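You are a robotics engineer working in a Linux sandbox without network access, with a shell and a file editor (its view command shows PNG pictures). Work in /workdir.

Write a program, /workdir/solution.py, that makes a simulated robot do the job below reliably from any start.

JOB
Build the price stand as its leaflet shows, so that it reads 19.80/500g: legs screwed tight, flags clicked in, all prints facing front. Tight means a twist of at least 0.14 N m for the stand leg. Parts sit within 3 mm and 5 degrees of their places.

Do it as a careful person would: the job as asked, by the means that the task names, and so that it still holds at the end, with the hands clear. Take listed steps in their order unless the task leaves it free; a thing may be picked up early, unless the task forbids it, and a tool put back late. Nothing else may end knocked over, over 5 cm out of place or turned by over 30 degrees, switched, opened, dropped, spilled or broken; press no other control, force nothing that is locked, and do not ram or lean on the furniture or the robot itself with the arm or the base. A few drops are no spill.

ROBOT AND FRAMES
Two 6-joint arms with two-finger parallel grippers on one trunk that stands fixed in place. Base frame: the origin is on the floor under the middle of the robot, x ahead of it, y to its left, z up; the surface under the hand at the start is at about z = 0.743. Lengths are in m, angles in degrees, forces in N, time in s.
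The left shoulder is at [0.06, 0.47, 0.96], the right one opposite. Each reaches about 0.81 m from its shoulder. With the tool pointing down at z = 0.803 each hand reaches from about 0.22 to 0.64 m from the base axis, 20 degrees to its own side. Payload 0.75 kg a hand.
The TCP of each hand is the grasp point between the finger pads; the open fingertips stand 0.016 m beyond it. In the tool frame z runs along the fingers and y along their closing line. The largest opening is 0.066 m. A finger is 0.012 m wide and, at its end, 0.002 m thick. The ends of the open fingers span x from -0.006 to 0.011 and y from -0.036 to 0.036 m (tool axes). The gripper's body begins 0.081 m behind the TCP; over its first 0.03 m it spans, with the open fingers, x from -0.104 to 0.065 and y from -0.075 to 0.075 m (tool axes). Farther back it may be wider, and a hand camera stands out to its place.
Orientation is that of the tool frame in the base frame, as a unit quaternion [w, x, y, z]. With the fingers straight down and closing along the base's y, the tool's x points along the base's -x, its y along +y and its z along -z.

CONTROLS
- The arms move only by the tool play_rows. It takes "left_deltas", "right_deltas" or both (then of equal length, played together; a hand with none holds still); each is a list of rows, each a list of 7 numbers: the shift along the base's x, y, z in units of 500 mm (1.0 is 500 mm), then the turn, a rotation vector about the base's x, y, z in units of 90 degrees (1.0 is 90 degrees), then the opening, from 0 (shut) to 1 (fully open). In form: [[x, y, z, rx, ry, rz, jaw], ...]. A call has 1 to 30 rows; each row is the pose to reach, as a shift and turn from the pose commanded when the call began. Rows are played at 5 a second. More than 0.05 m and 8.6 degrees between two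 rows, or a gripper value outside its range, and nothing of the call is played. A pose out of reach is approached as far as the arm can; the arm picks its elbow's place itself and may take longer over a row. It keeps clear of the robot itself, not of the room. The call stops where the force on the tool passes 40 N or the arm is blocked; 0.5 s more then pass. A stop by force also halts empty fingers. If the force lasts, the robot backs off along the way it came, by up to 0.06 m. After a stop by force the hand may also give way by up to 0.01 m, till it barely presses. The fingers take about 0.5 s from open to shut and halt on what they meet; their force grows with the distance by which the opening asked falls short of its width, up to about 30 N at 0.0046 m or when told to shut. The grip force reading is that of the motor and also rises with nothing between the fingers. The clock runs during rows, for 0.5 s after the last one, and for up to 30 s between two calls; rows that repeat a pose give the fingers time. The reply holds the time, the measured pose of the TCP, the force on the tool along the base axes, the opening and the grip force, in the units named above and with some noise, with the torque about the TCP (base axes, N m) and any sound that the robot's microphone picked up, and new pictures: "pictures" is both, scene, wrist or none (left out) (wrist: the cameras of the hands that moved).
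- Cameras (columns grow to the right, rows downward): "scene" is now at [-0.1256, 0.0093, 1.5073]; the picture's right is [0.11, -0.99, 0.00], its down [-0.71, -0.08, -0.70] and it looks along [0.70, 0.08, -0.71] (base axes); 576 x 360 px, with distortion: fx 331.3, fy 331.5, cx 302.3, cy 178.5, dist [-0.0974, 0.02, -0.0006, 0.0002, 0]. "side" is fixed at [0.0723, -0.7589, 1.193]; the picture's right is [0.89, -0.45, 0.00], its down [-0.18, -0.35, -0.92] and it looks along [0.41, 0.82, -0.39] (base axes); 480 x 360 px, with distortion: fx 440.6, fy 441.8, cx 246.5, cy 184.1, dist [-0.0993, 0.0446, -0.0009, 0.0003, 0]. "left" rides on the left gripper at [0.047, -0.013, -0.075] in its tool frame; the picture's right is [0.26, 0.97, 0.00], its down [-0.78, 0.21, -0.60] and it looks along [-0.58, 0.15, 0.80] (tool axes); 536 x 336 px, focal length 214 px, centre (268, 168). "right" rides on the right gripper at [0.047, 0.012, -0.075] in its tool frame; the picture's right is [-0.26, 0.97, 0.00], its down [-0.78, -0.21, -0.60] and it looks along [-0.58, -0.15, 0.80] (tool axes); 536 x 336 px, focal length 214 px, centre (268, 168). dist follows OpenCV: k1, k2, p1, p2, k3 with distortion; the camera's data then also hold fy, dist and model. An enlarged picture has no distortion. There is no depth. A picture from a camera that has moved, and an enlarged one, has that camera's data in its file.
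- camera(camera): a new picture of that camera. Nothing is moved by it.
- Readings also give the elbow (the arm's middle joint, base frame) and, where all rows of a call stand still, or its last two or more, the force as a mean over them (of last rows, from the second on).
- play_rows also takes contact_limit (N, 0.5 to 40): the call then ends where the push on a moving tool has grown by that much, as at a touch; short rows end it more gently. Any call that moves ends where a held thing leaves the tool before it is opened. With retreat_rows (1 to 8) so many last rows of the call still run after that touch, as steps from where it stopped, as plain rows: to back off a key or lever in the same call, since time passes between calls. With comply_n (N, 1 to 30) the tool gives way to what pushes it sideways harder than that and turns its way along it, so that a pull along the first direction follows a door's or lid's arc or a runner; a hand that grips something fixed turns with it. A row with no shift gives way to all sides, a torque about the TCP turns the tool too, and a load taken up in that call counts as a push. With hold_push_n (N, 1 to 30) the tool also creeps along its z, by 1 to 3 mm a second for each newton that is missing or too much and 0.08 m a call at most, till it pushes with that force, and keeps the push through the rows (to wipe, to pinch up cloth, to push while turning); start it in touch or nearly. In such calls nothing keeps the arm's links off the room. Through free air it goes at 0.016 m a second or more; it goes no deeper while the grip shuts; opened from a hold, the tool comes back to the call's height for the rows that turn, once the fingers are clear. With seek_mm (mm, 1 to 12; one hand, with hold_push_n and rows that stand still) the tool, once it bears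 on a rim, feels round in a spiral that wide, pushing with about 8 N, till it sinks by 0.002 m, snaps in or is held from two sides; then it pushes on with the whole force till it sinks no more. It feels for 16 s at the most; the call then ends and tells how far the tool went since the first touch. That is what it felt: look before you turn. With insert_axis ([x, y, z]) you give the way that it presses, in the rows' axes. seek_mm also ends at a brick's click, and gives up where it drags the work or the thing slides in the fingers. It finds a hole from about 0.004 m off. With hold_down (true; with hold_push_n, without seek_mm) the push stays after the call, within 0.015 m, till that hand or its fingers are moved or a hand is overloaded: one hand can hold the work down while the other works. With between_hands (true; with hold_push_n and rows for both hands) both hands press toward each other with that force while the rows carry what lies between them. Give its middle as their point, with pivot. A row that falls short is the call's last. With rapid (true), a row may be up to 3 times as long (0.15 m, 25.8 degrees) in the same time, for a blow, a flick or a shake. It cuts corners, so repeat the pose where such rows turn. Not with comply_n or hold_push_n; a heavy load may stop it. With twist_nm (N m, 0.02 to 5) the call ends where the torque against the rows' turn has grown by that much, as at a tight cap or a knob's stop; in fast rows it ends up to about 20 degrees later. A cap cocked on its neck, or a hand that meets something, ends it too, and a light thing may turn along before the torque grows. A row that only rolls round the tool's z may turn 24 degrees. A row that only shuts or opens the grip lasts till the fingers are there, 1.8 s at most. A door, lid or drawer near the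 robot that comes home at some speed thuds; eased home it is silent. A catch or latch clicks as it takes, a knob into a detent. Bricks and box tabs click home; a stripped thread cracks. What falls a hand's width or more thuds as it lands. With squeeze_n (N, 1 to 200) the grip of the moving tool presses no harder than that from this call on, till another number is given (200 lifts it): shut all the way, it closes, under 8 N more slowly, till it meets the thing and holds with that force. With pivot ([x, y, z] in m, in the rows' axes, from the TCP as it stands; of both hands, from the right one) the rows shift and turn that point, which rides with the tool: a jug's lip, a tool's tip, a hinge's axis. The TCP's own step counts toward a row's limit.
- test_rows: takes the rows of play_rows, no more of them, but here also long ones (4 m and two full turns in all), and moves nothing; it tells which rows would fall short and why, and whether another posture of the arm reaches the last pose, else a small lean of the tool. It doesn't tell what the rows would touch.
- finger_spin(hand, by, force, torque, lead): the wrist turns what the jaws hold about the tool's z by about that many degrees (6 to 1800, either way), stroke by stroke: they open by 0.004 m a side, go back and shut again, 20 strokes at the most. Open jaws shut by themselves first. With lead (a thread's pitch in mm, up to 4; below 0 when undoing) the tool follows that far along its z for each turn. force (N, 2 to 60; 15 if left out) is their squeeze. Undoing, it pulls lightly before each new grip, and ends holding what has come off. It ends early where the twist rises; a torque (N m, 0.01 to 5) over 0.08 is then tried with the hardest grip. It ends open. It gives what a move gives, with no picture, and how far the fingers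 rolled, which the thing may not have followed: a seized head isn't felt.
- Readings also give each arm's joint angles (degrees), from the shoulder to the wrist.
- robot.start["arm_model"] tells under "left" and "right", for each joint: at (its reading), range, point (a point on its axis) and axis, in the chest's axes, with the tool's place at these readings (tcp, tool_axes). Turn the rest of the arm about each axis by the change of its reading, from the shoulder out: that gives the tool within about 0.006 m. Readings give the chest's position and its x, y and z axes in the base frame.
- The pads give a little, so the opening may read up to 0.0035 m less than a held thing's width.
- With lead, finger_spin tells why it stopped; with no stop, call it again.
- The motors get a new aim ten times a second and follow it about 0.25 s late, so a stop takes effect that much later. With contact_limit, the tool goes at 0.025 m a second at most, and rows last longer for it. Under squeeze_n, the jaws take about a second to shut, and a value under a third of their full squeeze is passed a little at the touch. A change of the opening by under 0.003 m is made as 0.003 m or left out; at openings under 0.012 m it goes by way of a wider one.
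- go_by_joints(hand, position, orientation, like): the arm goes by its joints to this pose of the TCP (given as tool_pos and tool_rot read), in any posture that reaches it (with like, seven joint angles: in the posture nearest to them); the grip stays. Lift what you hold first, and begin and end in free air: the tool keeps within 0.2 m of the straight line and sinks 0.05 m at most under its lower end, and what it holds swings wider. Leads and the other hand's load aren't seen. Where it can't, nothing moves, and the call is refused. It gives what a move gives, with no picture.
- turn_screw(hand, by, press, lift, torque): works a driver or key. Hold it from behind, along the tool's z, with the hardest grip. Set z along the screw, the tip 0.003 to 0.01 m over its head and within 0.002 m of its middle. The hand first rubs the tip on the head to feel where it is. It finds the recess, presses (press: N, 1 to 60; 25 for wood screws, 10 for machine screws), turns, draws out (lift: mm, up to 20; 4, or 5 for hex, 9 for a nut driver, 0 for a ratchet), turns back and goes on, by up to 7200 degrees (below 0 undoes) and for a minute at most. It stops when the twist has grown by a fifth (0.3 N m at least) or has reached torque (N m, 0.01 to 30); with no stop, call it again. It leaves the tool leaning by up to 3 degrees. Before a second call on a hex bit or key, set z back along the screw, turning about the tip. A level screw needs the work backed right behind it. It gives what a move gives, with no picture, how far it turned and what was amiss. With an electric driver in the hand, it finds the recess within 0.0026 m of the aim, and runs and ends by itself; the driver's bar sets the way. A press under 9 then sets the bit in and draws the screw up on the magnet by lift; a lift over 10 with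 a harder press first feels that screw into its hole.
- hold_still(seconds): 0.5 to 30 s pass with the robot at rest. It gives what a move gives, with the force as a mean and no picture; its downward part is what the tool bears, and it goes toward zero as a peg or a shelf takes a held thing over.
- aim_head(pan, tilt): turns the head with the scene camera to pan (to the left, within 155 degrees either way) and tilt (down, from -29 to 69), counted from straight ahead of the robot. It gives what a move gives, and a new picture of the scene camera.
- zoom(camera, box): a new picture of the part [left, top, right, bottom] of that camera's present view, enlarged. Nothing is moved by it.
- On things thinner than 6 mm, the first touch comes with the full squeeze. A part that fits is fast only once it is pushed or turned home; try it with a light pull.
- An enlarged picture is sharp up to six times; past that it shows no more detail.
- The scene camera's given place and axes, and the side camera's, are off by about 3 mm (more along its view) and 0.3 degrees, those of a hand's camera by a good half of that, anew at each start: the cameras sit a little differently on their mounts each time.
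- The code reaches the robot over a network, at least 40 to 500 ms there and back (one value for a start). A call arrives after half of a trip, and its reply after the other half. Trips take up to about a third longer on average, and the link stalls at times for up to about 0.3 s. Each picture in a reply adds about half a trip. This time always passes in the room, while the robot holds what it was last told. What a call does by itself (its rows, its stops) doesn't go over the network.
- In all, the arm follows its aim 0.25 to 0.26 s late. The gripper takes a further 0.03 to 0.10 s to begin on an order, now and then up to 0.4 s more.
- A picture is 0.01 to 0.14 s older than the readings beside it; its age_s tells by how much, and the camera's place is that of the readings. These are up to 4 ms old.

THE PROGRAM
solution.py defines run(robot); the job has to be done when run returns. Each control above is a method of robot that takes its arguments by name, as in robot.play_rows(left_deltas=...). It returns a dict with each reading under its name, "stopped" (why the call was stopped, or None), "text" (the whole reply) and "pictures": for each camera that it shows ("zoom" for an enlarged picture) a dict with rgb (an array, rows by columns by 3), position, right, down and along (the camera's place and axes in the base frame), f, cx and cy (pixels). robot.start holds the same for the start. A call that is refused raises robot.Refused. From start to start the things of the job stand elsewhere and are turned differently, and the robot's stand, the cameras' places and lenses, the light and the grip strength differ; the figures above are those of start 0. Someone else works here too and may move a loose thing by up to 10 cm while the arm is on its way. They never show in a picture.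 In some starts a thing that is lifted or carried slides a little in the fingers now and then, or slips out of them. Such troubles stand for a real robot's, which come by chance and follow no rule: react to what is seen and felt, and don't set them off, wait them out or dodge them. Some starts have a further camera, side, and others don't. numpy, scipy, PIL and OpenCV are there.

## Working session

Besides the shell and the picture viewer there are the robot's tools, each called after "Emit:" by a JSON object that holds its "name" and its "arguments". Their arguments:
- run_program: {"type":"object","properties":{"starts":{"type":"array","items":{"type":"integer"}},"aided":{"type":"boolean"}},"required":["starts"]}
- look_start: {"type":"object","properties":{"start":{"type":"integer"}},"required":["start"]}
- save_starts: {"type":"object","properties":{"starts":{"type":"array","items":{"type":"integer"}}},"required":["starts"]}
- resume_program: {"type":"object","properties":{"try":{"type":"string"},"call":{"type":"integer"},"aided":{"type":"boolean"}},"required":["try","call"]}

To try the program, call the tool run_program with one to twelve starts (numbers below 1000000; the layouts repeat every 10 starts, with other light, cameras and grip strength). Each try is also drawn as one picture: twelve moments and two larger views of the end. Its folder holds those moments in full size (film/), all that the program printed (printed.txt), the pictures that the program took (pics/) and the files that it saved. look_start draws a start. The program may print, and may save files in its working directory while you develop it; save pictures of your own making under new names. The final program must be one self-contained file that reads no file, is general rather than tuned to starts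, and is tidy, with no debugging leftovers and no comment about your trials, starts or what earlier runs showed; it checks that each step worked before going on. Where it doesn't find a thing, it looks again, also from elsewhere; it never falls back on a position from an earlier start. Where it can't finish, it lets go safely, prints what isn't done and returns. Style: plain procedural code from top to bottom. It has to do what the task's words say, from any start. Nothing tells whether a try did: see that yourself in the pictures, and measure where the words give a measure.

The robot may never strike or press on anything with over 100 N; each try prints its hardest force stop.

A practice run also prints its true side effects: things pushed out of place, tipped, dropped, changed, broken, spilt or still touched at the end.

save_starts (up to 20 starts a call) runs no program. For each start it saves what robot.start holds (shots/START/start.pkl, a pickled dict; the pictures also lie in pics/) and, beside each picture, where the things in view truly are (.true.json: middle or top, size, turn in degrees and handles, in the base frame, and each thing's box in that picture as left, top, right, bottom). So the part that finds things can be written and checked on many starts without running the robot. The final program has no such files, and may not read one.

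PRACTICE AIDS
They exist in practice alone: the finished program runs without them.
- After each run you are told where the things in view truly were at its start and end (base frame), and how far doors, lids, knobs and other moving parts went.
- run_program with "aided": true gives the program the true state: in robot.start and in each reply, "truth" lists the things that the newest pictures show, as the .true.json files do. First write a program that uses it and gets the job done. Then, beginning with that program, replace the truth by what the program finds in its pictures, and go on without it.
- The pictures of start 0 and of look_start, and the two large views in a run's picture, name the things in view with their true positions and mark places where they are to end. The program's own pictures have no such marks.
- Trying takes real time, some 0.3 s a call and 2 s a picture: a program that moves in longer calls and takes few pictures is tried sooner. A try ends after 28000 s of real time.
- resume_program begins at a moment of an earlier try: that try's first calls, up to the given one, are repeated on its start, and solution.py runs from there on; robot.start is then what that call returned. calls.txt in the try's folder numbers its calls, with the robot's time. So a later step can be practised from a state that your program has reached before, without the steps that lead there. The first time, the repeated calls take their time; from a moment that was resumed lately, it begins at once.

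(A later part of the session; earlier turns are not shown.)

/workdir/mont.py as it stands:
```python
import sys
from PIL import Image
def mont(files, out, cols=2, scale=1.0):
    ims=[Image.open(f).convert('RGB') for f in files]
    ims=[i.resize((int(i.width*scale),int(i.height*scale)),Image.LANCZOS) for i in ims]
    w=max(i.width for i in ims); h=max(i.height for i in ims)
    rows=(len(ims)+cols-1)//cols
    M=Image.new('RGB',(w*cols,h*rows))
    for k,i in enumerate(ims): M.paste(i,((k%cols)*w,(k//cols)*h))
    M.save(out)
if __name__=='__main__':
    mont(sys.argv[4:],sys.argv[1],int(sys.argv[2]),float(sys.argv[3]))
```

```bash
cd /workdir; awk '/PROGRESS right leg/{f=1} f' runs/045_start238/log.txt | cut -c1-210 | head -150
```

```text
PROGRESS right leg True 814.1
   part card board [140.2  -0.1   0.5   0.    0.2  -0. ]  
   part star board [-124.8   60.2   16.5    0.1   -0.3    0.1]  
   part round board [-124.8  -60.1   16.6    0.1   -0.2    0. ]  
   part rail board [  77.7  -29.2   -0.3    0.2    0.1 -178.6]  
   part foot board [-27.3   2.3   0.    0.    0.   -1.8]  
   part tile16 board [ 115.7 -225.3   28.9   -0.6    0.4   -2.4]  point
   part tile30 0 board [116.  225.4  29.1  -0.1  -0.2  -0.3]  seven
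   part tile44 board [  0.1 225.2  28.7  -0.   -0.4  -0.8]  weight
   part tile30 1 board [-57.9 225.3  29.    0.1  -0.5  -0.5]  three
   part tile30 2 board [102.2 178.2  28.5  -0.5  -1.1  95.3]  one
   part tile30 3 board [-131.8 -107.5   27.6    0.4   -0.1   89.2]  nine
   part tile30 4 board [-157.2  209.3   27.6    0.1    0.5  174.6]  eight
   part tile30 5 board [ -13.3 -275.7   19.5   -0.5   -0.   137.7]  yuan
   part tile30 6 board [-115.8 -225.4   29.1   -0.2   -0.9   -0.1]  five
   part tile30 7 board [  63.5 -299.6    3.7    5.9   82.9  -37.2]  zero
   part leg 0 foot [ -0.1  80.2  12.2   0.1  -0.  -60. ]  
   part leg 1 foot [  0.3 -80.4  12.3  -0.2  -0.3  74.9]  
CHECKPOINT right leg 459
# 459 t=814 fit rail
## 459 t=814 plan rail [-27.3   2.3  62.    0.    0.   -1.8]
## 459 plan -> None cpu 1
## 459 t=814 clear_way rail rail
### 459 t=814 plan rail [-27.3   2.3  62.    0.    0.   -1.8] [card star round tile30 3]
### 459 plan -> {hand=left tool=[  75.4  -21.    33.6  118.  -109.9   40.8] width=38 cost=7.56 target=[-15. 150.   0.  -0.  -0. -90.] final=False} cpu 0
### 459 t=814 plan rail [-27.3   2.3  62.    0.    0.   -1.8] [card]
### 459 plan -> None cpu 1
### 459 t=814 plan rail [-27.3   2.3  62.    0.    0.   -1.8] [star]
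### 459 plan -> None cpu 1
### 459 t=814 plan rail [-27.3   2.3  62.    0.    0.   -1.8] [round]
### 459 plan -> None cpu 1
### 459 t=814 plan rail [-27.3   2.3  62.    0.    0.   -1.8] [tile30 3]
### 459 plan -> None cpu 1
### 459 t=814 plan rail [-27.3   2.3  62.    0.    0.   -1.8] [tile16]
### 459 plan -> None cpu 1
### 459 t=814 plan rail [-27.3   2.3  62.    0.    0.   -1.8] [tile30 2]
### 459 plan -> {hand=left tool=[  73.8  -21.2   33.3  122.6 -109.9   49.8] width=38 cost=9.29 target=[-15. 150.   0.  -0.  -0. -90.] final=False} cpu 1
### 459 t=814 set_aside tile30 2 [[[-77.7  29.2 -16.7   0.    0.    0. ] [ 57.79 185.45  52.24]] [[  15. -150.  -17.    0.    0.    0.] [185.  54.  52.]] [[ 27.3  -2.3 -79.    0.    0.    0. ] [ 58.72 185.52  5
#### 459 t=814 plan tile30 2 [-34.2  70.5 109.8   0.    0.   -1.8]
#### 459 plan -> {hand=left tool=[ 96.7 177.6  59.7  -6.8 148.9   2.3] width=10.00 cost=40.38 target=[-135.    0.   28.    0.    0.   90.] final=False} cpu 1
#### 459 t=814 grip tile30 2 {hand=left tool=[ 96.7 177.6  59.7  -6.8 148.9   2.3] width=10.00 cost=40.38 target=[-135.    0.   28.    0.    0.   90.] final=False} <function carry_out.<locals>.<lambda> at 0x7f1
  move 460 left 10 miss [1.1 1.4 0.5] open 19.4  trim [0. 0. 0.] 
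  look 462 scene board 0.96 foot 0.99 card 0.76 star 0.91 round 0.84 leg_0 0.75 leg_1 0.81 tile44 0.90 tile30_1 0.91 *tile30_2 0.95
  look 463 left board 0.88 rail 0.95 tile30_0 0.88 *tile30_2 0.97
  move 464 left 5 miss [-0.1  0.3  0.3] open 19.4  trim [-0.3 -0.4 -0.2] 
  look 465 scene board 0.95 foot 0.99 card 0.76 star 0.91 round 0.84 leg_0 0.77 leg_1 0.80 tile44 0.91 tile30_1 0.93 *tile30_2 0.87
  look 466 left board 0.92 tile30_0 0.87 *tile30_2 0.98
  move 467 left 3 miss [ 0.1 -0.4  0.8] open 19.4  trim [ 0.1 -0.1 -0.2] 
  look 468 scene board 0.96 foot 0.99 card 0.76 star 0.90 round 0.84 leg_0 0.70 leg_1 0.80 tile44 0.85 tile30_1 0.93
  look 469 left board 0.97 tile30_0 0.92 *tile30_2 0.98
#### 470 grip -> True cpu 1
  move 471 left 6 miss [-0.  -0.2 -0.2] open 8.6 [102.8 177.1  62.7  -0.3  -0.4  94.9] inhand [  11.2    0.    30.2 -110.4 -110.4   29.6] trim [ 0.1 -0.1 -0.2] 
  look 472 scene board 0.93 foot 0.99 card 0.74 star 0.94 round 0.90 leg_0 0.82 leg_1 0.84 tile44 0.88 tile30_0 0.93 tile30_1 0.93
  look 473 left board 0.94 card 1.00 tile30_0 0.96 *tile30_2 0.99
#### 473 t=836 plan tile30 2 [-34.2  70.5 109.8   0.    0.   -1.8]
#### 473 plan -> {hand=left tool=[ 96.8 176.5  94.4  -6.4 149.5   1.8] width=10.00 cost=22.04 target=[-135.    0.   28.    0.    0.   90.] final=False} cpu 1
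#### 473 t=836 put tile30 2 board [-135.    0.   28.    0.    0.   90.] 0
  move 474 left 18 miss [ 0.2  0.1 -1.7] open 8.6 [-134.9    0.7   46.1    0.3   -0.1   89.8] inhand [  11.2    0.4   30.5 -110.7 -110.6   31. ] trim [0. 0. 0.] 
  look 476 scene board 0.80 foot 0.99 round 0.91 leg_1 0.85
  look 477 left board 0.88 foot 1.00 star 1.00 round 1.00 leg_1 1.00 *tile30_2 1.00
  move 478 left 3 miss [-0.5  1.  -0.5] open 8.6 [-135.7    1.2   31.3    0.    -0.1   90.2] inhand [  13.     0.2   31.7 -110.6 -109.2   31.4] trim [-0.5  0.1  0.7] 
  look 479 scene board 0.82 foot 0.99 round 0.87 leg_1 0.92
  look 480 left board 0.84 foot 1.00 star 1.00 round 1.00 leg_1 0.97 *tile30_2 0.99
  move 481 left 2 miss [ 0.1 -0.1  1.5] open 8.6 [-134.8   -0.8   28.2   -0.     0.1   89.5] inhand [  13.1    0.2   31.6 -110.7 -109.1   31.5] trim [-0.3  0.   0.6] 
  look 482 scene board 0.87 foot 0.99 round 0.83 leg_1 0.90
  look 483 left board 0.85 foot 1.00 star 1.00 round 1.00 *tile30_2 1.00
##### 483 t=850 let_go tile30 2 board [-135.    0.   28.    0.    0.   90.] False
  move 486 left 6 miss [ 0.3 -0.6  0.5] open 18.7  trim [-0.3  0.   0.6] 
  look 487 scene board 0.91 foot 0.99 round 0.94 leg_1 0.80 tile30_6 0.88
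  look 488 left board 0.85 foot 1.00 star 1.00 round 1.00 leg_1 0.98 *tile30_2 0.98
##### 488 let_go -> None cpu 0
#### 488 put -> True cpu 2
### 488 set_aside -> True cpu 6
## 488 clear_way -> True cpu 10
## 488 t=855 plan rail [-27.4   2.3  62.    0.    0.   -1.8]
## 488 plan -> {hand=left tool=[  73.8  -21.2   33.3  122.6 -109.9   49.8] width=38 cost=9.29 target=[-15. 150.   0.  -0.  -0. -90.] final=False} cpu 1
## 488 t=855 grip rail {hand=left tool=[  73.8  -21.2   33.3  122.6 -109.9   49.8] width=38 cost=9.29 target=[-15. 150.   0.  -0.  -0. -90.] final=False} <function carry_out.<locals>.<lambda> at 0x7f1df7363ec0>
  move 489 left 21 miss [ 0.9  1.5 -0.7] open 46.8  trim [0. 0. 0.] 
  look 491 scene board 0.89 foot 0.99 card 0.74 star 0.88 round 0.89 leg_0 0.78 leg_1 0.91 tile44 0.81 tile30_1 0.87 tile30_6 0.91 tile16 0.87 *rail 0.98
  look 492 left board 1.00 foot 0.98 card 1.00 leg_0 0.93 leg_1 0.94 *rail 0.90
  move 493 left 5 miss [-0.6 -0.6  1.8] open 46.8  trim [-0.5 -0.9  0.3] 
  look 494 scene board 0.89 foot 0.99 card 0.76 star 0.88 round 0.90 leg_0 0.78 leg_1 0.94 tile44 0.77 tile30_1 0.91 tile30_6 0.89 tile16 0.83 *rail 0.96
  look 495 left board 1.00 foot 0.66 card 1.00 leg_1 0.97 *rail 0.86
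  move 496 left 3 miss [ 0.4 -0.3  1.3] open 46.8  trim [ 0.2  0.  -1. ] 
  look 497 scene board 0.88 foot 0.99 card 0.78 star 0.88 round 0.92 leg_0 0.69 leg_1 0.94 tile44 0.81 tile30_1 0.91 tile30_6 0.90 tile16 0.84 *rail 0.97
  look 498 left board 1.00 foot 0.94 card 1.00 leg_1 1.00 *rail 0.82
## 499 grip -> True cpu 2
  move 500 left 6 miss [-1.6  1.8 -7.5] open 38.5 [  82.4  -27.6   28.5   23.5    1.6 -169.4] inhand [-10.1  -0.   33.4 110.4 110.4  29.6] trim [ 0.2  0.  -1. ] 
  look 501 scene board 0.95 foot 0.99 card 0.76 star 0.89 round 0.82 leg_0 0.86 leg_1 0.90 tile44 0.73 tile30_1 0.84 tile30_6 0.91 tile16 0.89 *rail 0.95
  look 502 left board 1.00 foot 0.95 card 1.00 leg_1 0.96 *rail 0.91
## 502 t=875 plan rail [-27.4   2.3  62.    0.    0.   -1.8]
## 502 plan -> {hand=left tool=[  72.   -20.7   61.2  121.6 -111.9   48.5] width=38 cost=7.09 target=[-15. 150.   0.  -0.  -0. -90.] final=False} cpu 0
## 502 t=875 put rail board [-15. 150.   0.  -0.  -0. -90.] 0
  move 504 left 52 miss [-0.4 -1.3 -1.8] open 38.5 [-15.9 149.3  17.8   0.    0.4 -90.1] inhand [-10.7   1.3  31.2 107.1 110.3  24.6] trim [0. 0. 0.] 
  look 506 scene board 0.91 foot 1.00 card 0.96 star 0.86 round 0.89 leg_1 0.85 tile30_1 0.94 *rail 0.96
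  look 507 left board 0.88 foot 0.97 leg_0 0.95 tile44 0.98 *rail 0.88
  move 508 left 4 miss [-1.  -0.4 -1.9] open 38.5 [-15.8 150.5   2.2  -0.1   0.3 -89.9] inhand [-10.6   1.4  31.1 107.  110.1  24.3] trim [0.4 0.8 1.3] 
  look 509 scene board 0.91 foot 1.00 card 1.00 star 0.87 round 0.89 leg_1 0.87 tile30_1 0.97 *rail 0.91
  look 510 left board 0.96 foot 0.88 leg_0 0.72 tile44 0.98 *rail 0.90
  move 511 left 2 miss [-0.6 -0.6 -0.4] open 38.5 [-14.8 150.   -0.7   0.2   0.  -90. ] inhand [-10.7   1.4  31.1 107.  110.   24.3] trim [0.7 0.6 1.7] 
  look 512 scene board 0.92 foot 1.00 star 0.84 round 0.87 leg_1 0.90 tile30_1 0.97 *rail 0.94
  look 513 left board 0.94 foot 0.94 leg_0 0.66 tile44 0.98 *rail 0.87
### 513 t=899 let_go rail board [-15. 150.   0.  -0.  -0. -90.] False
  move 516 left 6 miss [ 1.3 -1.3  0.4] open 47.5  trim [0.7 0.6 1.7] 
  look 517 scene board 0.95 foot 1.00 card 0.94 star 0.85 round 0.90 leg_1 0.93 tile30_1 0.96 *rail 0.98
  look 518 left board 0.96 foot 1.00 leg_0 0.89 tile44 0.98 tile30_4 0.76 *rail 0.91
### 518 let_go -> None cpu 1
## 518 put -> True cpu 6
## 518 t=905 plan rail [-27.4   2.2  62.    0.    0.   -1.8]
## 518 plan -> {hand=left tool=[ -11.   149.8   36.3    0.2 -170.     0.1] width=38 cost=0.08 target=[-27.4   2.2  62.    0.    0.   -1.8] final=True} cpu 0
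## 518 t=905 grip rail {hand=left tool=[ -11.   149.8   36.3    0.2 -170.     0.1] width=38 cost=0.08 target=[-27.4   2.2  62.    0.    0.   -1.8] final=True} <function carry_out.<locals>.<lambda> at 0x7f1df734
  move 520 left 30 miss [ 0.4 -0.7  0.8] open 47.5  trim [0. 0. 0.] 
  look 522 scene board 0.93 foot 1.00 card 0.93 star 0.87 round 0.88 leg_0 0.77 leg_1 0.90 tile44 0.97 tile30_1 0.93 *rail 0.99
  look 523 left board 0.99 foot 0.99 card 0.78 leg_0 0.93 tile44 0.96 tile30_0 0.93 tile30_1 0.96 *rail 0.80
  move 524 left 5 miss [ 0.5 -0.8  3.6] open 47.5  trim [ 0.   0.3 -0.4] 
  look 525 scene board 0.95 foot 1.00 card 0.91 star 0.87 round 0.90 leg_0 0.77 leg_1 0.90 tile44 0.97 tile30_1 0.93 *rail 0.98
  look 526 left board 0.89 foot 1.00 card 0.70 leg_0 0.91 tile30_0 0.91 tile30_1 0.94 *rail 0.90
  move 527 left 4 miss [-0.4  0.4 -0. ] open 47.5  trim [-0.1  0.5 -2.4] 
  look 528 scene board 0.95 foot 0.99 card 0.92 star 0.87 round 0.90 leg_0 0.80 leg_1 0.89 tile44 0.95 tile30_1 0.97 *rail 0.99
  look 529 left board 0.94 foot 1.00 leg_0 0.94 tile30_0 0.96 tile30_1 0.94 *rail 0.83
  move 530 left 1 miss [-0.3 -0.3 -0.3] open 47.5  trim [ 0.4  0.  -0.8] 
  look 531 scene board 0.95 foot 1.00 card 0.92 star 0.86 round 0.90 leg_0 0.80 leg_1 0.90 tile44 0.94 tile30_1 0.99 *rail 0.98
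  look 532 left board 0.91 foot 1.00 leg_0 0.94 tile30_0 0.96 tile30_1 0.96 *rail 0.86
## 533 grip -> True cpu 2
  move 534 left 6 miss [-0.5  0.3 -2.6] open 37.4 [-14.7 149.9  31.4  -0.4  -0.2 -90. ] inhand [  -1.8    0.    35.8 -122.   122.   -10.7] trim [ 0.4  0.  -0.8] 
  look 535 scene board 0.94 foot 1.00 card 0.92 star 0.87 round 0.90 leg_0 0.75 leg_1 0.89 tile44 0.98 tile30_1 0.99 *rail 0.96
  look 536 left board 0.93 foot 0.98 leg_0 0.92 tile44 1.00 tile30_0 0.99 tile30_1 0.94 *rail 0.87
## 536 t=928 plan rail [-27.4   2.1  62.    0.    0.   -1.8]
## 536 plan -> {hand=left tool=[ -10.4  150.5   67.1   -0.1 -169.9    0.6] width=38 cost=3.04 target=[-27.4   2.1  62.    0.    0.   -1.8] final=True} cpu 0
## 536 t=928 put rail foot [ 0.  0. 62.  0.  0.  0.] 13.00
   TEXT 537 stopped in row 16 (left hand): the held thing left the tool; the commanded pose is now the measured one
  move 537 left 22 miss [-51.5  47.6 106.5] open 0.0 [-79.1  50.6 201.2   1.8  -1.  -16.6] inhand [  -1.8    0.4   36.3 -122.3  122.5  -11.1] trim [0. 0. 0.] STOPPED
  TRAVEL FAILED left [ -27.3    6.6  131.   120.3 -124.4   10.9]
### 537 t=934 lose rail
## 537 put -> False cpu 1
## 537 t=934 survey
  move 539 left 11 miss [-0.3  0.8  1.5] open 0.0  trim [0. 0. 0.] 
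  look 542 scene board 0.86 foot 0.76 round 0.27 leg_0 0.85 leg_1 0.35 tile44 0.75 tile30_1 0.91 *star 0.22
### 542 t=939 lose star
  look 543 scene board 0.76 foot 0.71 leg_0 0.67 leg_1 0.37 tile30_6 0.86 *round 0.87
  look 544 scene board 0.78 foot 0.72 round 0.87 leg_0 0.68 tile44 0.94 *tile30_2 0.13
### 544 t=939 lose tile30 2
  look 545 scene board 0.90 foot 0.76 card 0.72 round 0.82 leg_0 0.72 tile44 0.75 tile30_0 0.85 tile30_1 0.86 tile30_6 0.84 tile16 0.95
### 547 t=939 adopt {kind=rail rest=lying mark=1.34}
  move 550 left 8 miss [-2.3 -0.5  1.1] open 0.0  trim [0. 0. 0.] 
  look 551 left board 0.97 rail 0.55 foot 0.98 card 0.77 leg_0 0.88 tile44 1.00 tile30_1 1.00
  move 552 left 8 miss [-0.2 -0.1  1.2] open 0.0  trim [0. 0. 0.] 
  move 554 right 11 miss [-0.2  0.7  4.4] open 0.0  trim [0. 0. 0.] 
  look 555 right board 0.94 foot 0.99 card 1.00 leg_1 0.93 tile30_6 0.97
  move 556 right 11 miss [ 1.7 -0.6 -0.2] open 0.0  trim [0. 0. 0.] 
```

View /workdir/runs/045_start238/film.png

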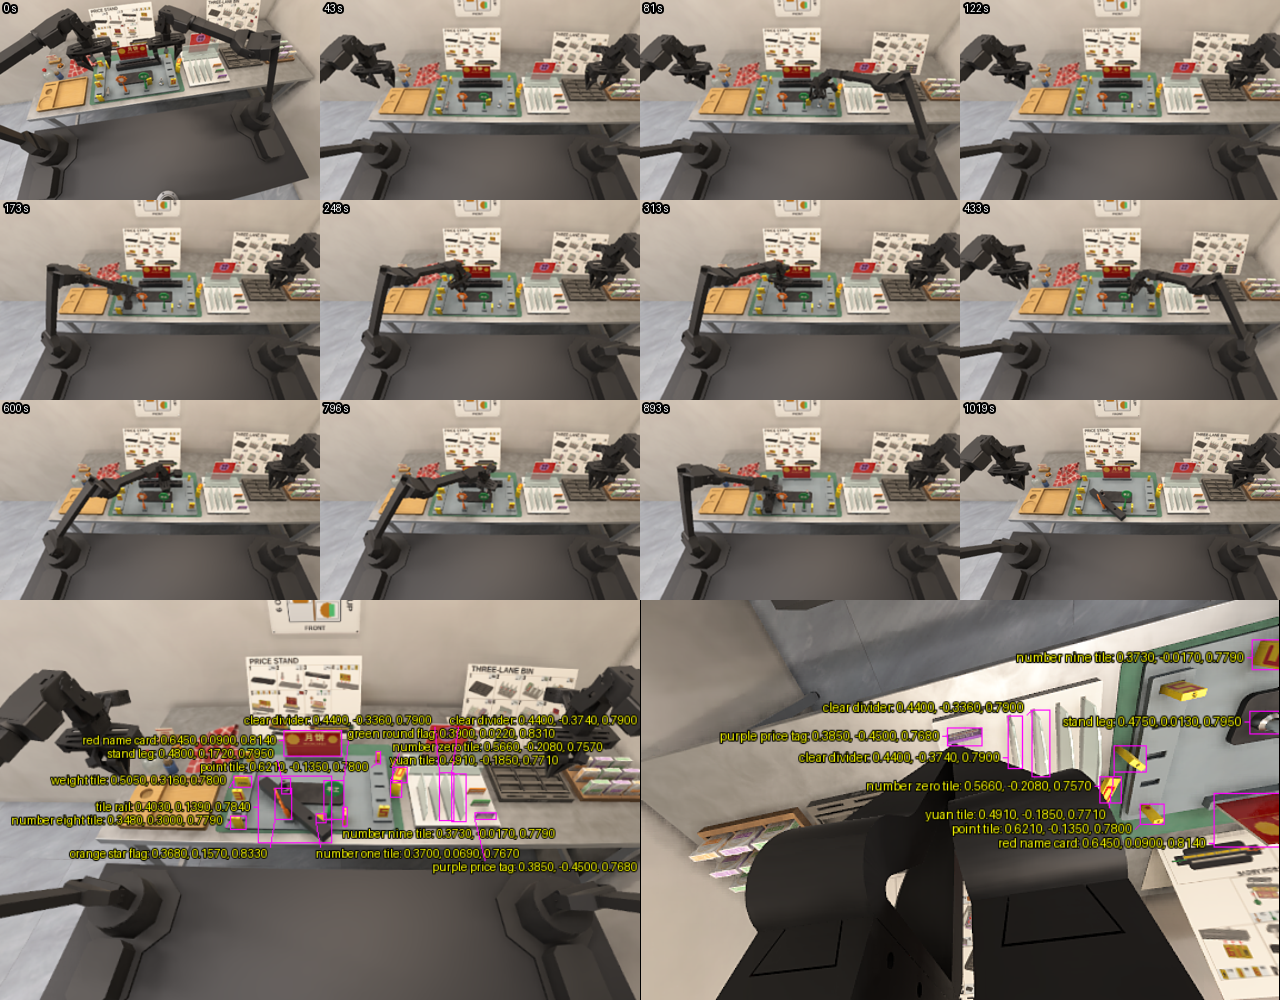

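```bash
cd /workdir; for f in runs/0{20,24,25,26,27,28,33,37,44,45}_*/log.txt; do grep -B0 -A3 'left the tool' $f | grep -E 'move|lose' | head -4 | cut -c1-150 | sed "s|^|$(dirname $f | cut -c6-) |"; done; ls runs/0{20,24,25,26,27,28,33,37,44,45}_*/log.txt | wc -l; grep -l 'left the tool' runs/0{32,42,43}_*/calls.txt; sed -n 535,540p runs/045_start238/calls.txt | cut -c1-250; awk '/TEXT 537/{f=1} f' runs/045_start238/log.txt | cut -c1-170 | sed -n 18,75p
```

```text
020_start100 ### 369 t=612 lose tile30 5
020_start100   move 370 right 5 miss [-0.   1.5  2.9] open 43.0  
024_start116   move 658 right 36 miss [  7.8 -20.7  60.4] open 0.0 [  67.4 -161.1   85.6   68.8  -68.8   68.6] inhand [  1.6   0.1  15.7 -69.6  68.1  68.9] trim [0
024_start116 ### 658 t=996 lose tile30 7
026_start131   move 95 left 22 miss [ 55.7  85.8 105.1] open 0.0 [  80.9  175.3  186.3  132.7    1.3 -120.8] inhand [  32.2   -0.2   27.6   -0.4 -120.4    0.3] tri
026_start131 ### 95 t=152 lose leg 0
026_start131   move 255 right 6 miss [ 0.1 -0.4 -0.9] open 0.0 [  14.6 -119.8   49.3   73.8   74.2  -65.9] inhand [-23.6   0.   33.8 163.1   0.   76.1] trim [-0.5 
026_start131 ## 255 t=481 lose leg 1
026_start133   move 586 left 6 miss [1.9 0.1 1.1] open 0.0 [ 62.4 138.8  39.6 -40.1  82.3  33.6] inhand [  17.    -0.    23.7    0.  -120.    -0. ] trim [-1.2  0. 
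026_start133 ## 586 t=839 lose tile30 7
027_start148   move 53 left 6 miss [ 0.3 -0.1 -2.4] open 0.0 [-132.4  170.5   47.8   -2.1   96.3    0.8] inhand [ 36.8  -0.    5.8   0.2 -80.   -0.3] trim [ 0.1 -0
027_start148 ## 53 t=85 lose leg 0
033_start166   move 274 right 6 miss [-0.  -0.1 -1.8] open 0.0 [ 87.8  -0.5  33.7  -0.  -16.7  -5.7] inhand [ -4.1   0.   34.7 116.4 116.4  20.5] trim [-0.9 -0.7 -
033_start166 ## 274 t=533 lose rail
037_start198   move 59 left 32 miss [-87.6  -7.2  77.3] open 0.0 [-116.7  140.   112.1   -1.9   96.     1.6] inhand [ 37.   -0.5   6.1  -0.4 -79.8  -0.6] trim [0. 
037_start198 ### 59 t=89 lose leg 1
045_start238   move 537 left 22 miss [-51.5  47.6 106.5] open 0.0 [-79.1  50.6 201.2   1.8  -1.  -16.6] inhand [  -1.8    0.4   36.3 -122.3  122.5  -11.1] trim [0.
045_start238 ### 537 t=934 lose rail
69
535 928.4 s zoom
536 928.8 s zoom
537 934.3 s play_rows
538 935.1 s go_by_joints
539 938.8 s play_rows
540 939.0 s zoom
  move 554 right 11 miss [-0.2  0.7  4.4] open 0.0  trim [0. 0. 0.] 
  look 555 right board 0.94 foot 0.99 card 1.00 leg_1 0.93 tile30_6 0.97
  move 556 right 11 miss [ 1.7 -0.6 -0.2] open 0.0  trim [0. 0. 0.] 
  move 557 left 20 miss [-0.8 -1.5  5.1] open 0.0  trim [0. 0. 0.] 
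  look 558 left board 0.93 card 0.98 tile30_5 1.00 tile30_7 0.67 tile16 0.82
  move 559 left 20 miss [-0.  -1.5 -0.4] open 0.0  trim [0. 0. 0.] 
  move 560 right 21 miss [1.2 0.3 0.6] open 0.0  trim [0. 0. 0.] 
  look 561 right board 0.92 rail 0.29 foot 0.97 card 0.49 leg_0 0.87 tile44 0.96 tile30_0 0.91
  move 562 right 21 miss [ 0.3 -0.9 -0.7] open 0.0  trim [0. 0. 0.] 
  move 563 left 14 miss [ 0.3 -1.4  1.6] open 0.0  trim [0. 0. 0.] 
  look 564 left board 0.85 rail 0.33 foot 0.99 card 0.96 round 0.68 leg_1 0.90 tile30_3 0.95
  move 571 left 5 miss [-0.5 -1.5  0.1] open 0.0  trim [0. 0. 0.] 
  look 572 left board 0.85 rail 0.50 foot 0.96 round 0.65 leg_1 0.90 tile30_3 0.94
### 573 t=998 adopt {kind=star rest=board mark=1.63}
  move 578 left 8 miss [-2.7  1.2  0.2] open 0.0  trim [0. 0. 0.] 
  look 579 left board 0.93 rail 0.94 tile44 0.98 tile30_0 1.00 tile30_1 0.92
  move 580 left 13 miss [-1.2 -0.5 -0.1] open 0.0  trim [0. 0. 0.] 
  move 581 right 12 miss [-1.9  2.2  6.8] open 0.0  trim [0. 0. 0.] 
  look 582 right board 0.93 tile30_5 0.96 tile30_6 0.55 tile30_7 0.97 tile16 1.00
## 582 survey -> None cpu 16
## 582 t=1014 plan rail [-27.4   2.1  62.    0.    0.   -1.8]
## 582 plan -> None cpu 0
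## 582 t=1014 clear_way rail rail
### 582 t=1014 plan rail [-27.4   2.1  62.    0.    0.   -1.8] [star round tile30 3 tile30 4]
### 582 plan -> None cpu 0
## 582 clear_way -> False cpu 0
## 582 t=1014 plan rail [-27.4   2.1  62.    0.    0.   -1.8]
## 582 plan -> None cpu 0
## 582 t=1014 clear_way rail rail
### 582 t=1014 plan rail [-27.4   2.1  62.    0.    0.   -1.8] [star round tile30 3 tile30 4]
### 582 plan -> None cpu 0
## 582 clear_way -> False cpu 0
## 582 t=1014 plan rail [-27.4   2.1  62.    0.    0.   -1.8]
## 582 plan -> None cpu 0
## 582 t=1014 clear_way rail rail
### 582 t=1014 plan rail [-27.4   2.1  62.    0.    0.   -1.8] [star round tile30 3 tile30 4]
### 582 plan -> None cpu 0
## 582 clear_way -> False cpu 0
# 582 fit -> False cpu 40
PROGRESS rail False 1014.5
   part card board [140.4  -0.1   0.5   0.    0.1  -0. ]  
   part star board [-126.7   61.3   17.2  -11.6   -1.3  112.5]  
   part round board [-123.   -61.5   16.4    6.8    8.    -0.8]  
   part foot board [-27.4   2.1   0.    0.    0.   -1.8]  
   part tile16 board [ 115.7 -225.4   28.8   -0.6    0.5   -2.3]  point
   part tile30 0 board [116.4 225.5  28.9  -0.   -0.4  -0.6]  seven
   part tile44 board [  0.2 225.3  28.7  -0.1  -0.2  -0.6]  weight
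   part tile30 1 board [-57.6 225.6  28.7   0.1  -0.5  -0.3]  three
   part tile30 2 board [-134.1    0.    27.9   -0.2   -0.3   89.5] LOST one
   part tile30 3 board [-131.8 -107.6   27.5    0.4   -0.1   89.1]  nine
   part tile30 4 board [-157.1  209.3   27.5    0.1    0.6  174.6]  eight
   part tile30 5 board [ -13.4 -275.8   19.6   -0.5    0.   137.9]  yuan
   part tile30 6 board [-115.8 -225.4   29.1   -0.3   -0.9   -0.2]  five
   part tile30 7 board [  62.9 -299.4    4.1    6.    82.9  -37.1]  zero
   part leg 0 foot [ -0.   80.3  12.   -0.   -0.  -60. ]  
   part leg 1 foot [  0.1 -80.1  12.1  -0.1  -0.2  74.9]  
   part rail board [-111.9   63.8   19.    32.1   84.3  -35. ]  
CHECKPOINT rail 582
```

```bash
cd /workdir; ls runs/045_start238/ov | awk -F'[_.]' '$1>=533' | grep jpg | tr '\n' ' '; python3 mont.py tmp/a.png 3 0.6 runs/045_start238/ov/{0535_scene,0536_left,0542_scene,0544_scene,0545_scene,0551_left}.jpg
```

```text
0535_scene.jpg 0536_left.jpg 0542_scene.jpg 0543_scene.jpg 0544_scene.jpg 0545_scene.jpg 0551_left.jpg 0555_right.jpg 0558_left.jpg 0561_right.jpg 0564_left.jpg 0572_left.jpg 0579_left.jpg 0582_right.jpg 
```

```bash
cd /workdir; python3 mont.py tmp/a.png 3 0.6 runs/045_start238/ov/{0535_scene,0536_left,0542_scene,0564_left,0572_left,0579_left}.jpg; cat src/p5.py
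```

```text
# ---------------------------------------------------------------------------- finding things

COUNTS = {"card": 1, "star": 1, "round": 1, "rail": 1, "foot": 1,
          "tile44": 1, "tile30": 8, "tile16": 1, "leg": 2}
BONUS = {"lying": 0.0, "leaning": -0.1}
LEAST_MARK = {"card": 1.15, "star": 1.42, "round": 1.42}
WORK_AREA = np.array([(x, y, 0.0) for x in (-235, 270) for y in (-370, 370)])


def outline_of(shape):
    """Some of the edge samples of a shape, with its turned parts taken as prisms."""
    edges = [shape["edges"]]
    for x, y, profile in shape["lathes"]:
        for (r0, z0), (r1, z1) in zip(profile, profile[1:]):
            for a in np.arange(12 if z1 - z0 > 3 else 0) * 30:
                out, n1, n2 = rot(np.outer((a + np.array([0, -15, 15])) * DEG, EZ)) @ EX
                edges.append(line((x, y, z0) + r0 * out, (x, y, z1) + r1 * out, n1, n2))
    edges = np.vstack(edges)
    edges = edges[(edges[:, 6:9] * edges[:, 9:]).sum(1) < 0.99]
    return edges[::len(edges) // (280 if shape["lathes"] else 80)]


OUTLINES = {kind: outline_of(shape) for kind, shape in SHAPES.items()}


def tint(view, colour):
    """How far each pixel has a colour, from 0 to 1."""
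    r, g, b = np.moveaxis(view["tones"] ** 2, 2, 0)
    most = np.maximum(r, g)
    u, v = (g - b) / most, (r - g) / most
    tests = {"yellow": (u - 0.8 * v - 0.25, v + 0.14, 0.33 - v),
             "orange": (u - 0.18, v - 0.33, 0.75 - v), "red": (v - 0.65, 0.18 - u),
             "green": (u - 0.3, -v - 0.48), "steel": (0 * u - 0.02, 0.1 - np.hypot(u, v) / 2),
             "dark": (0.62 - most / np.median(most), 0.25 - np.abs(u), 0.25 - np.abs(v))}
    return np.clip(0.5 + np.min(tests[colour], 0) / 0.1, 0, 1)


def open_pixels(view, names):
    """The pixels that show neither the robot nor the named parts."""
    mask = np.ones(view["rgb"].shape[:2], np.float32)
    for name in names:
        for box in shape_of(name)["boxes"] + np.tile([-1, 1], 3):
            points = [(x, y, z) for x in box[:2] for y in box[2:4] for z in box[4:]]
            pixels, depth = project(view, apply(where(name), points))
            if depth.min() > 10:
                cv2.fillConvexPoly(mask, cv2.convexHull(np.int32(pixels.round())), 0)
    middles, radii = view["balls"]
    for pixel, depth, radius in zip(*project(view, middles), radii):
        if depth > radius + 15:
            cv2.circle(mask, np.int32(pixel).tolist(), int(view["f"] * 1.2 * radius / depth), 0, -1)
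    return mask


def outline_scores(view, kind, T, layers, blur):
    """How well the outlines of a part at these poses lie on edges and enclose its colour."""
    edges, scores = OUTLINES[kind], []
    points, n1, n2 = edges[:, :3], edges[:, 6:9], edges[:, 9:]
    sharp = (n1 * n2).sum(1) < 0.8
    for T in np.array_split(T, len(T) // 2000 + 1):
        eye = apply(inv(T), view["T"][:3, 3])
        one, two = (eye @ n.T > (points * n).sum(1) for n in (n1, n2))
        i, j = np.nonzero((one != two) | (one & sharp))
        on, along, inside = (project(view, apply(T, points + d)[i, j])[0]
                             for d in (0, edges[:, 3:6], -2 * (n1 + n2)))
        within, beyond = (sample(layers, p, cv2.BORDER_CONSTANT) for p in (inside, 2 * on - inside))
        value = edge_agreement(view, on, unit(along - on), blur) + within[:, 0]
        value -= 0.5 * beyond[:, 0] * (one != two)[i, j]
        scores.append(np.bincount(i, within[:, 1] * value, len(T))
                      / np.bincount(i, 0.75 * within[:, 1] + 0.25, len(T)))
    return np.concatenate(scores)


def terrain(points, names):
    """The height of the table, or of the named parts, under each point."""
    heights = np.full(len(points), TABLE_TOP)
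    for T, half in solids([name for name in parts if name not in names]):
        over = (np.abs(apply(T, points)[:, :2]) < half[:2]).all(1)
        heights[over] = np.maximum(heights[over], inv(T)[2, 3] + half[2])
    return heights


def lying_poses(kind):
    """The ways a loose part can rest over the origin, and whether each is a leaning one."""
    tilts = {"leg": (0, 96.6), "foot": (0,), "rail": (0, 90), "card": (0, 90, 20, 45, 70),
             "star": (0, 92), "round": (0, 92)}.get(kind, (0, 90, 25, 45, 65))
    ways = [(turn(EY, tilt * DEG), "leaning" if 0 < tilt < 90 else "lying",
             360 if tilt % 90 else 180) for tilt in tilts]
    ways += [(turn(EX, 90 * DEG), "lying", 180)] * kind.startswith("tile")
    shape, poses = SHAPES[kind], []
    for T, rest, span in ways:
        T = T @ pose(-shape["centre"])
        T = up(-apply(T, shape["edges"][:, :3])[:, 2].min()) @ T
        step = 15 if shape["radius"] < 60 else 6
        poses += [(turn(EZ, a * DEG) @ T, rest) for a in range(0, span, step)]
    return poses


def seats(kind):
    """The holders that a kind of part can sit in, as the parts they belong to and poses there."""
    if kind.startswith("tile"):
        places = [("board", (x, y, 29)) for x, y in RACK_SLOTS]
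        places += [("rail", (POCKET_X, y, RAIL_TOP - POCKET_DEPTH + 28))
                   for y, width in POCKETS.values() if width >= int(kind[4:])]
    elif kind in ("star", "round"):
        places = [(parent, (x, s * y, z)) for s in (-1, 1)
                  for parent, x, y, z in (("board", -125, 60, 16),
                                          ("rail", 0, HOLE_Y, RAIL_TOP + 1))]
    else:
        places = {"card": [("board", (140, 0, 1)), ("rail", (SLOT_X, 0, RAIL_TOP - SLOT_DEPTH))],
                  "leg": [("foot", (0, y, FOOT_TOP + 4)) for y in (-STUD_Y, STUD_Y)],
                  "rail": [("foot", (0, 0, FOOT_TOP + LEG_SHOULDER))], "foot": []}[kind]
    yaws = np.arange(0, 180, 12) if kind in ("star", "round") else (0,)
    return [(parent, pose(p) @ turn(EZ, a * DEG)) for parent, p in places for a in yaws
            if known(parent) and (parent != "rail" or parts["rail"]["seated"])]


def heart_of(kind):
    """The point in the midst of a part's colour."""
    return np.array((0, 0, 112.0)) if kind in ("star", "round") else SHAPES[kind]["centre"]


def candidates(view, kind, aim, reach):
    """The best different poses for a part that shows within a reach of a point in the view."""
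    shape, layers, scale = SHAPES[kind], layers_for(view, kind), pixels_per_mm(view, aim)
    step = max(3, shape["radius"] / 12)
    grid = np.meshgrid(*(np.arange(a, b, step) for a, b in WORK_AREA[::3, :2].T), 0)
    grid = np.reshape(grid, (3, -1)).T
    grid[:, 2] = terrain(grid, ["board"] + ["foot"] * known("foot"))
    raised = np.c_[grid[:, :2], terrain(grid, ["rail"] * known("rail"))]
    grid = np.vstack([grid, raised[raised[:, 2] > grid[:, 2]]])
    ray = unit(aim - view["T"][:3, 3])
    grid = grid[np.linalg.norm(np.cross(grid - aim, ray), axis=1) < reach + shape["radius"]]
    busy = 5 * scale * np.linalg.norm(edge_field(view, 0), axis=2) * layers[..., 1]
    seeds = cv2.GaussianBlur(busy if kind == "leg" else layers[..., 0], (0, 0), 3 * scale)
    poses = [where(parent) @ T for parent, T in seats(kind)]
    rests = [parent for parent, _ in seats(kind)]
    for T, rest in lying_poses(kind):
        pixels = project(view, grid + apply(T, heart_of(kind)))[0]
        shows = sample(seeds, pixels, cv2.BORDER_CONSTANT) > 0.4
        poses += list(pose(grid[shows]) @ T)
        rests += [rest] * shows.sum()
    poses, rests = np.reshape(poses, (-1, 4, 4)), np.array(rests)
    near = np.linalg.norm(np.cross(apply(poses, heart_of(kind)) - aim, ray), axis=1) < reach
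    if not near.any():
        return []
    poses, rests = poses[near], rests[near]
    scores = outline_scores(view, kind, poses, layers, round(max(1, step * scale / 2.5), 1))
    scores += np.array([BONUS.get(rest, 0.25) for rest in rests]) * (0.3 if kind == "leg" else 1)
    scores += 0.012 * np.minimum(terrain(apply(poses, shape["centre"]), ["board"]), 0)
    order, best = np.argsort(-scores)[:8000], []
    poses, rests, scores = poses[order], rests[order], scores[order]
    hearts, axes = apply(poses, heart_of(kind)), np.abs(poses[:, :3, :3])
    left = np.ones(len(order), bool)
    while left.any() and len(best) < 80:
        k = left.argmax()
        best.append(dict(kind=kind, T=poses[k], score=scores[k], rest=str(rests[k]),
                         heart=hearts[k]))
        left &= ((np.linalg.norm(hearts - hearts[k], axis=1) > 4 * step) | (rests != rests[k])
                 | ((np.abs(axes - axes[k]).max((1, 2)) > 0.4) & (reach < 200)))
    return best


def plainly_seated(guess):
    return guess["rest"] not in BONUS and guess["score"] > 1.25


def layers_for(view, kind):
    """For each pixel, whether it has a kind's colour and whether it is still to be explained."""
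    grounds = [name for name in ("board", "rail", "foot") if known(name)]
    covers = [name for name in parts if known(name) and name not in grounds]
    free = open_pixels(view, covers + ["rail"] * (kind == "foot" and known("rail")))
    if kind == "leg":
        for name in grounds:
            edges = seen_edges(view, shape_of(name), where(name), [], 3000, False)
            for pixel in project(view, edges[:, :3])[0]:
                cv2.circle(free, np.int32(pixel.round()).tolist(), 2, 0, -1)
    return np.dstack([tint(view, SHAPES[kind]["colour"]) * free, free]).astype(np.float32)


def settle(view, guess):
    """Refines a candidate in a close view. Returns it with its fit and a mark of its worth."""
    kind, T, shape = guess["kind"], guess["T"], SHAPES[guess["kind"]]
    centre, layers, boxes = apply(T, shape["centre"]), layers_for(view, kind), screens()
    size, loose = max(3, shape["radius"] / 15), guess["rest"] in BONUS
    spread = LOOSE * ((size, size, 0.6, 0.8, 0.8, 8 if size < 4 else 3) if guess["rest"] == "lying"
                      else (4, 4, 2, 10, 10, 10))
    prior = doubt("board" if loose else guess["rest"], view["camera"], centre)
    prior += np.diag(spread ** 2) if loose else spread_at(centre, 1.5 * PLAY[kind], heel(kind, T))

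    def score(d, cov):
        blur = power_of_two(pixels_per_mm(view, centre) * np.sqrt(cov[0, 0]) / 3)
        return (outline_scores(view, kind, twist(d, centre) @ T, layers, blur)
                - 0.004 * (d @ np.linalg.inv(prior) * d).sum(1))

    if loose:
        d = search(score, np.zeros(6), prior, 4, 150)
        T, centre = twist(d, centre) @ T, centre + d[:3]
        prior = np.diag(np.minimum(spread, LOOSE * (1, 1, 1, 3, 3, 2)) ** 2)
    fit = fit_edges([view], shape, T, centre, prior, boxes)
    if fit is None or (loose and overlap(kind, fit["T"], boxes) > 4):
        return None
    outline = outline_scores(view, kind, fit["T"][None], layers, 1.0)[0]
    hull = cv2.convexHull(np.float32(project(view, apply(fit["T"], shape["corners"]))[0]))
    mark = fit["support"] + outline / (1.2 if kind == "leg" else 2) + BONUS.get(guess["rest"], 0.2)
    return dict(guess, fit=fit, spread=spread, outline=outline, mark=mark,
                area=cv2.contourArea(hull))


def overlap(kind, T, boxes):
    """How deep a part at pose T would reach into the boxes."""
    points = apply(T, OUTLINES[kind][:, :3])
    return max((half - np.abs(apply(B, points))).min(1).max() for B, half in boxes)


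def missing(kind):
    return COUNTS[kind] - sum(part["kind"] == kind and not part["lost"] for part in parts.values())


def find_in(view, kinds, aim):
    """Looks for the missing parts of these kinds in a view, and at each likely spot closely."""
    def best_first(view, aim, reach):
        guesses = [g for kind in kinds if missing(kind) for g in candidates(view, kind, aim, reach)]
        return sorted(guesses, key=lambda g: -g["score"] - plainly_seated(g))

    camera, tried, failures = view["camera"], [], 0
    for spot in best_first(view, aim, 1000):
        kind, shape = spot["kind"], SHAPES[spot["kind"]]
        pixel = project(view, spot["heart"][None])[0]
        reach = 0.6 * shape["radius"]
        apart = reach * pixels_per_mm(view, spot["heart"])
        if any(np.linalg.norm(pixel - old) < apart for old in tried):
            continue
        faint = spot["score"] < (0.25 if kind == "leg" else 0.5)
        if failures > 7 or faint or not any(map(missing, kinds)):
            break
        if tried and sample(layers_for(view, kind), pixel)[0, 1] < 0.5 and kind != "leg":
            continue
        tried.append(pixel)
        region = round_about(apply(spot["T"], shape["centre"]), shape["radius"] + 15)
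        close = snap(camera, box_round(camera, region))
        rivals = best_first(close, spot["heart"], reach)
        sorts = [(g["kind"], g["rest"]) for g in rivals]
        rivals = [g for k, g in enumerate(rivals) if k < 3
                  or (g["score"] > rivals[0]["score"] - 0.35 and sorts[k] not in sorts[:k])]
        rivals += [dict(g, T=twist(np.r_[0, 0, 0, np.pi * EZ], g["heart"]) @ g["T"])
                   for g in rivals if g["kind"] == "rail"]
        rivals = [r for r in (settle(close, g) for g in rivals) if r]
        best = max(rivals, key=lambda r: r["mark"] + 0.3 * (np.log(r["area"]) + plainly_seated(r)),
                   default=None)
        if (best and best["fit"]["support"] > 0.65 and best["mark"] > LEAST_MARK.get(kind, 1.25)
                and (best["outline"] > 0.85 or not best["kind"].startswith("tile"))):
            adopt(close, best)
        else:
            failures += 1


def adopt(view, find):
    """Enters a find among the parts, under the first name of its kind that is free."""
    kind, fit, rest = find["kind"], find["fit"], find["rest"]
    names = [kind] if COUNTS[kind] == 1 else [f"{kind} {k}" for k in range(COUNTS[kind])]
    name = next(name for name in names if name not in parts or parts[name]["lost"])
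    ways = [np.eye(4), turn(EZ, np.pi)] if kind in ("foot", "card", "star", "round") else []
    about = max(ways, key=lambda way: front_mark(view, name, fit["T"] @ way), default=np.eye(4))
    T = fit["T"] @ about
    if kind == "foot":
        flat = pose(T[:3, 3] * (1, 1, 0)) @ turn(EZ, np.arctan2(T[1, 0], T[0, 0]))
        put_part(name, kind, flat, 5 * SLIDING)
    else:
        put_part(name, kind, T, find["spread"])
    if rest not in BONUS:
        pin_down(name, rest, inv(where(rest)) @ find["T"] @ about, True)
    parts[name].update({"prints": np.zeros((len(TILES), 4)), "failed grasps": [],
                        "failed places": []})
    absorb(name, view["camera"], middle(name), inv(view["T"]) @ T, fit["info"], fit["pull"])
    read_tile(view, name, T)


def front_mark(view, name, T):
    """How well a view bears out that a part's front is where pose T has it."""
    if name == "foot":
        return T[:3, 0] @ (where(name)[:3, 0] if name in parts else EX)
    facing = -np.sign(apply(inv(T), view["T"][:3, 3])[0])
    if name == "card":
        return facing
    points = [(-2.5 * facing, y, z) for y in range(-12, 13) for z in range(104, 121)]
    colours = sample(view["rgb"], project(view, apply(T, points))[0])
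    return facing * ((colours.min(1) > 0.7 * colours.max(1)).mean() - 0.08)


# ---------------------------------------------------------------------------- reading the tiles
# Each tile gathers evidence for every print and for each of the four ways round that it can be.

TILES = {"yuan": "Y", "one": "1", "nine": "9", "point": ".", "eight": "8", "zero": "0",
         "weight": "/500g", "three": "3", "five": "5", "seven": "7"}
FLIPS = [np.eye(4)] + [turn(axis, np.pi) for axis in (EX, EY, EZ)]
FACES = ((pose((-5, 0, 0), np.c_[-EY, EZ, -EX]), 56), (pose((0, 0, 28), np.c_[-EY, EX, EZ]), 10))
YUAN = np.array([[(-9, 21), (0, 7.5)], [(9, 21), (0, 7.5)], [(0, 7.5), (0, -10)],
                 [(-6.5, 5), (6.5, 5)], [(-6.5, -2.3), (6.5, -2.3)]])
# The large digits are strokes between the corners of a seven-segment figure.
DIGITS = {"1": "gh", "9": "dcabfe", "8": "abfeacd", "0": "abfea", "3": "abdcdfe", "5": "bacdfe",
          "7": "abf"}
NODES = dict(a=(-9.2, 23.5), b=(9.2, 23.5), c=(-9.2, 7.1), d=(9.2, 7.1), e=(-9.2, -9.3),
             f=(9.2, -9.3), g=(0, 23.5), h=(0, -9.3))


def tile_kind(tile):
    return f"tile{POCKETS.get(tile, (0, 30))[1]}"


ROWS = {kind: [k for k, tile in enumerate(TILES) if tile_kind(tile) == kind]
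        for kind in map(tile_kind, TILES)}


def draw_print(tile, height):
    """The ink on a tile's front or on its top end, at two cells a mm."""
    text, front = TILES[tile], height > 10
    ink = np.zeros((10 * height, 10 * int(tile_kind(tile)[4:])), np.uint8)

    def draw(strokes, width):
        pixels = np.array(strokes) * (10, -10) + np.array(ink.shape[::-1]) / 2
        cv2.polylines(ink, np.int32(pixels), False, 255, int(10 * width))

    if text == "Y":
        draw(YUAN if front else 0.21 * (YUAN - (0, 5.5)), 3.2 if front else 1.0)
    elif text == ".":
        draw([[(0, -5 * front)] * 2], 8.5 if front else 3.8)
    elif front and text in DIGITS:
        draw([[NODES[node] for node in DIGITS[text]]], 4.7)
    elif text == "1":
        draw([[(-1.6, 2), (0.2, 3.1), (0.2, -3.1), (-1.8, -3.1), (2, -3.1)]], 1.2)
    else:
        page = cv2.putText(np.zeros((200, 600), np.uint8), text if front else text.strip("/"),
                           (20, 120), cv2.FONT_HERSHEY_SIMPLEX, 3, 255, 13)
        x, y, w, h = cv2.boundingRect(page)
        size = (310, 110) if front else (200, 70) if len(text) > 1 else (49, 74)
        top, left = (ink.shape[0] - size[1]) // 2, (ink.shape[1] - size[0]) // 2
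        ink[top:top + size[1], left:left + size[0]] = cv2.resize(page[y:y + h, x:x + w], size)
    return cv2.resize(np.float32(ink) / 255, None, fx=0.2, fy=0.2, interpolation=cv2.INTER_AREA)


PRINTS = {(tile, height): draw_print(tile, height) for tile in TILES for _, height in FACES}


def ink_edges(tile):
    """The outlines of the strokes on a tile's front; small lettering is left out."""
    ink, face = np.uint8(cv2.resize(PRINTS[tile, 56], None, fx=5, fy=5) > 0.5), FACES[0][0]
    edges = [np.zeros((0, 12))]
    contours = cv2.findContours(ink, cv2.RETR_LIST, cv2.CHAIN_APPROX_NONE)[0]
    for contour in contours if tile != "weight" else ():
        places = (contour[::10, 0] + 0.5 - np.array(ink.shape[::-1]) / 2) / (10, -10)
        points = apply(face, np.c_[places, np.zeros(len(places))])
        along = unit(np.roll(points, 1, 0) - np.roll(points, -1, 0))
        edges.append(np.c_[points, along, np.tile(face[:3, 2], (len(points), 2))])
    return np.vstack(edges)


INK = {tile: ink_edges(tile) for tile in TILES}


def best_reading(name):
    """The likeliest print of a tile and way round, and by how much it leads the next best."""
    rows = ROWS[parts[name]["kind"]]
    evidence = parts[name]["prints"][rows]
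    row, flip = np.unravel_index(evidence.argmax(), evidence.shape)
    return list(TILES)[rows[row]], FLIPS[flip], np.diff(np.sort(evidence, None))[-1]


def printed_shape(name):
    """The shape of a part; that of a tile that has been read takes in the edges of its print."""
    shape = shape_of(name)
    if name.startswith("tile"):
        tile, flip, lead = best_reading(name)
        if lead > 4:
            ink = (INK[tile].reshape(-1, 3) @ flip[:3, :3]).reshape(-1, 12)
            shape = dict(shape, edges=np.vstack([shape["edges"], ink]))
    return shape


def face_costs(view, name, face, height):
    """How badly a face fits a blank and each print; None if the view does not show it."""
    kind, eye = parts[name]["kind"], view["T"][:3, 3]
    width, facing = int(kind[4:]), unit(apply(inv(face), eye))[2]
    if facing < 0.2:
        return None
    v, u = np.mgrid[height / 2 - 0.25:-height / 2:-0.5, 0.25 - width / 2:width / 2:0.5]
    points = apply(face, np.c_[u.ravel(), v.ravel(), 0 * u.ravel()])
    pixels = project(view, points)[0].reshape(u.shape + (2,))
    covered = hidden(points, eye, screens(name), view["balls"], 1).reshape(u.shape)
    shows = ~covered & in_frame(view, pixels)
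    shows = np.float32(shows & (np.abs(u) < width / 2 - 1) & (np.abs(v) < height / 2 - 0.7))
    green = sample(view["tones"], pixels)[..., 1] ** 2
    kernel = np.ones((1, 17) if height == 10 else (17, 17), np.uint8)
    ink = shows * (1 - green / cv2.morphologyEx(green, cv2.MORPH_CLOSE, kernel))
    blur = np.hypot(0.5, 1.2 / np.linalg.norm(pixels[(0, 1), (1, 0)] - pixels[0, 0], axis=1))
    blank = (ink ** 2).sum() + 0.06 ** 2 * ink.size
    costs = np.full(len(TILES), blank)
    for k, tile in enumerate(TILES):
        if tile_kind(tile) == kind:
            glyph = cv2.GaussianBlur(PRINTS[tile, height], (0, 0), blur[0], sigmaY=blur[1])
            cross, energy = (cv2.matchTemplate(np.pad(a, 3), b, cv2.TM_CCORR)
                             for a, b in ((ink, glyph), (shows, glyph ** 2)))
            gain = np.clip(cross / (energy + 1e-6), min(facing, 0.45), 0.9)
            costs[k] += (gain ** 2 * energy - 2 * gain * cross).min()
    return blank, costs


def read_tile(view, name, T):
    """Adds what a view shows of a tile's faces to its evidence."""
    if not name.startswith("tile") or best_reading(name)[2] > 40:
        return
    for face, height in FACES:
        seen = [face_costs(view, name, T @ flip @ face, height) for flip in FLIPS]
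        if any(seen):
            blank = next(blank for blank, _ in filter(None, seen))
            costs = np.transpose([own[1] if own else np.full(len(TILES), blank) for own in seen])
            parts[name]["prints"] -= np.minimum(8 * (costs / costs.min() - 1), 10)


def tile_named(tile):
    """The part that is likeliest to be a tile, turned the way round that its prints show."""
    names = [name for name in parts if parts[name]["kind"] == tile_kind(tile) and known(name)]
    rows = ROWS[tile_kind(tile)]
    table = np.reshape([parts[name]["prints"][rows].max(1) for name in names], (-1, len(rows)))
    for i, j in zip(*linear_sum_assignment(table, maximize=True)):
        if list(TILES)[rows[j]] == tile:
            part, at, cov = parts[names[i]], nodes[names[i]]["at"], state["cov"]
            flip = (part["prints"][rows[j]] + (0.5, 0, 0, 0)).argmax()
            part["prints"] = part["prints"][:, np.arange(4) ^ flip]
            nodes[names[i]]["T"] = nodes[names[i]]["T"] @ FLIPS[flip]
            cov[at] = adjoint(FLIPS[flip]) @ cov[at]
            cov[:, at] = cov[:, at] @ adjoint(FLIPS[flip]).T
            return names[i]
    return None
```

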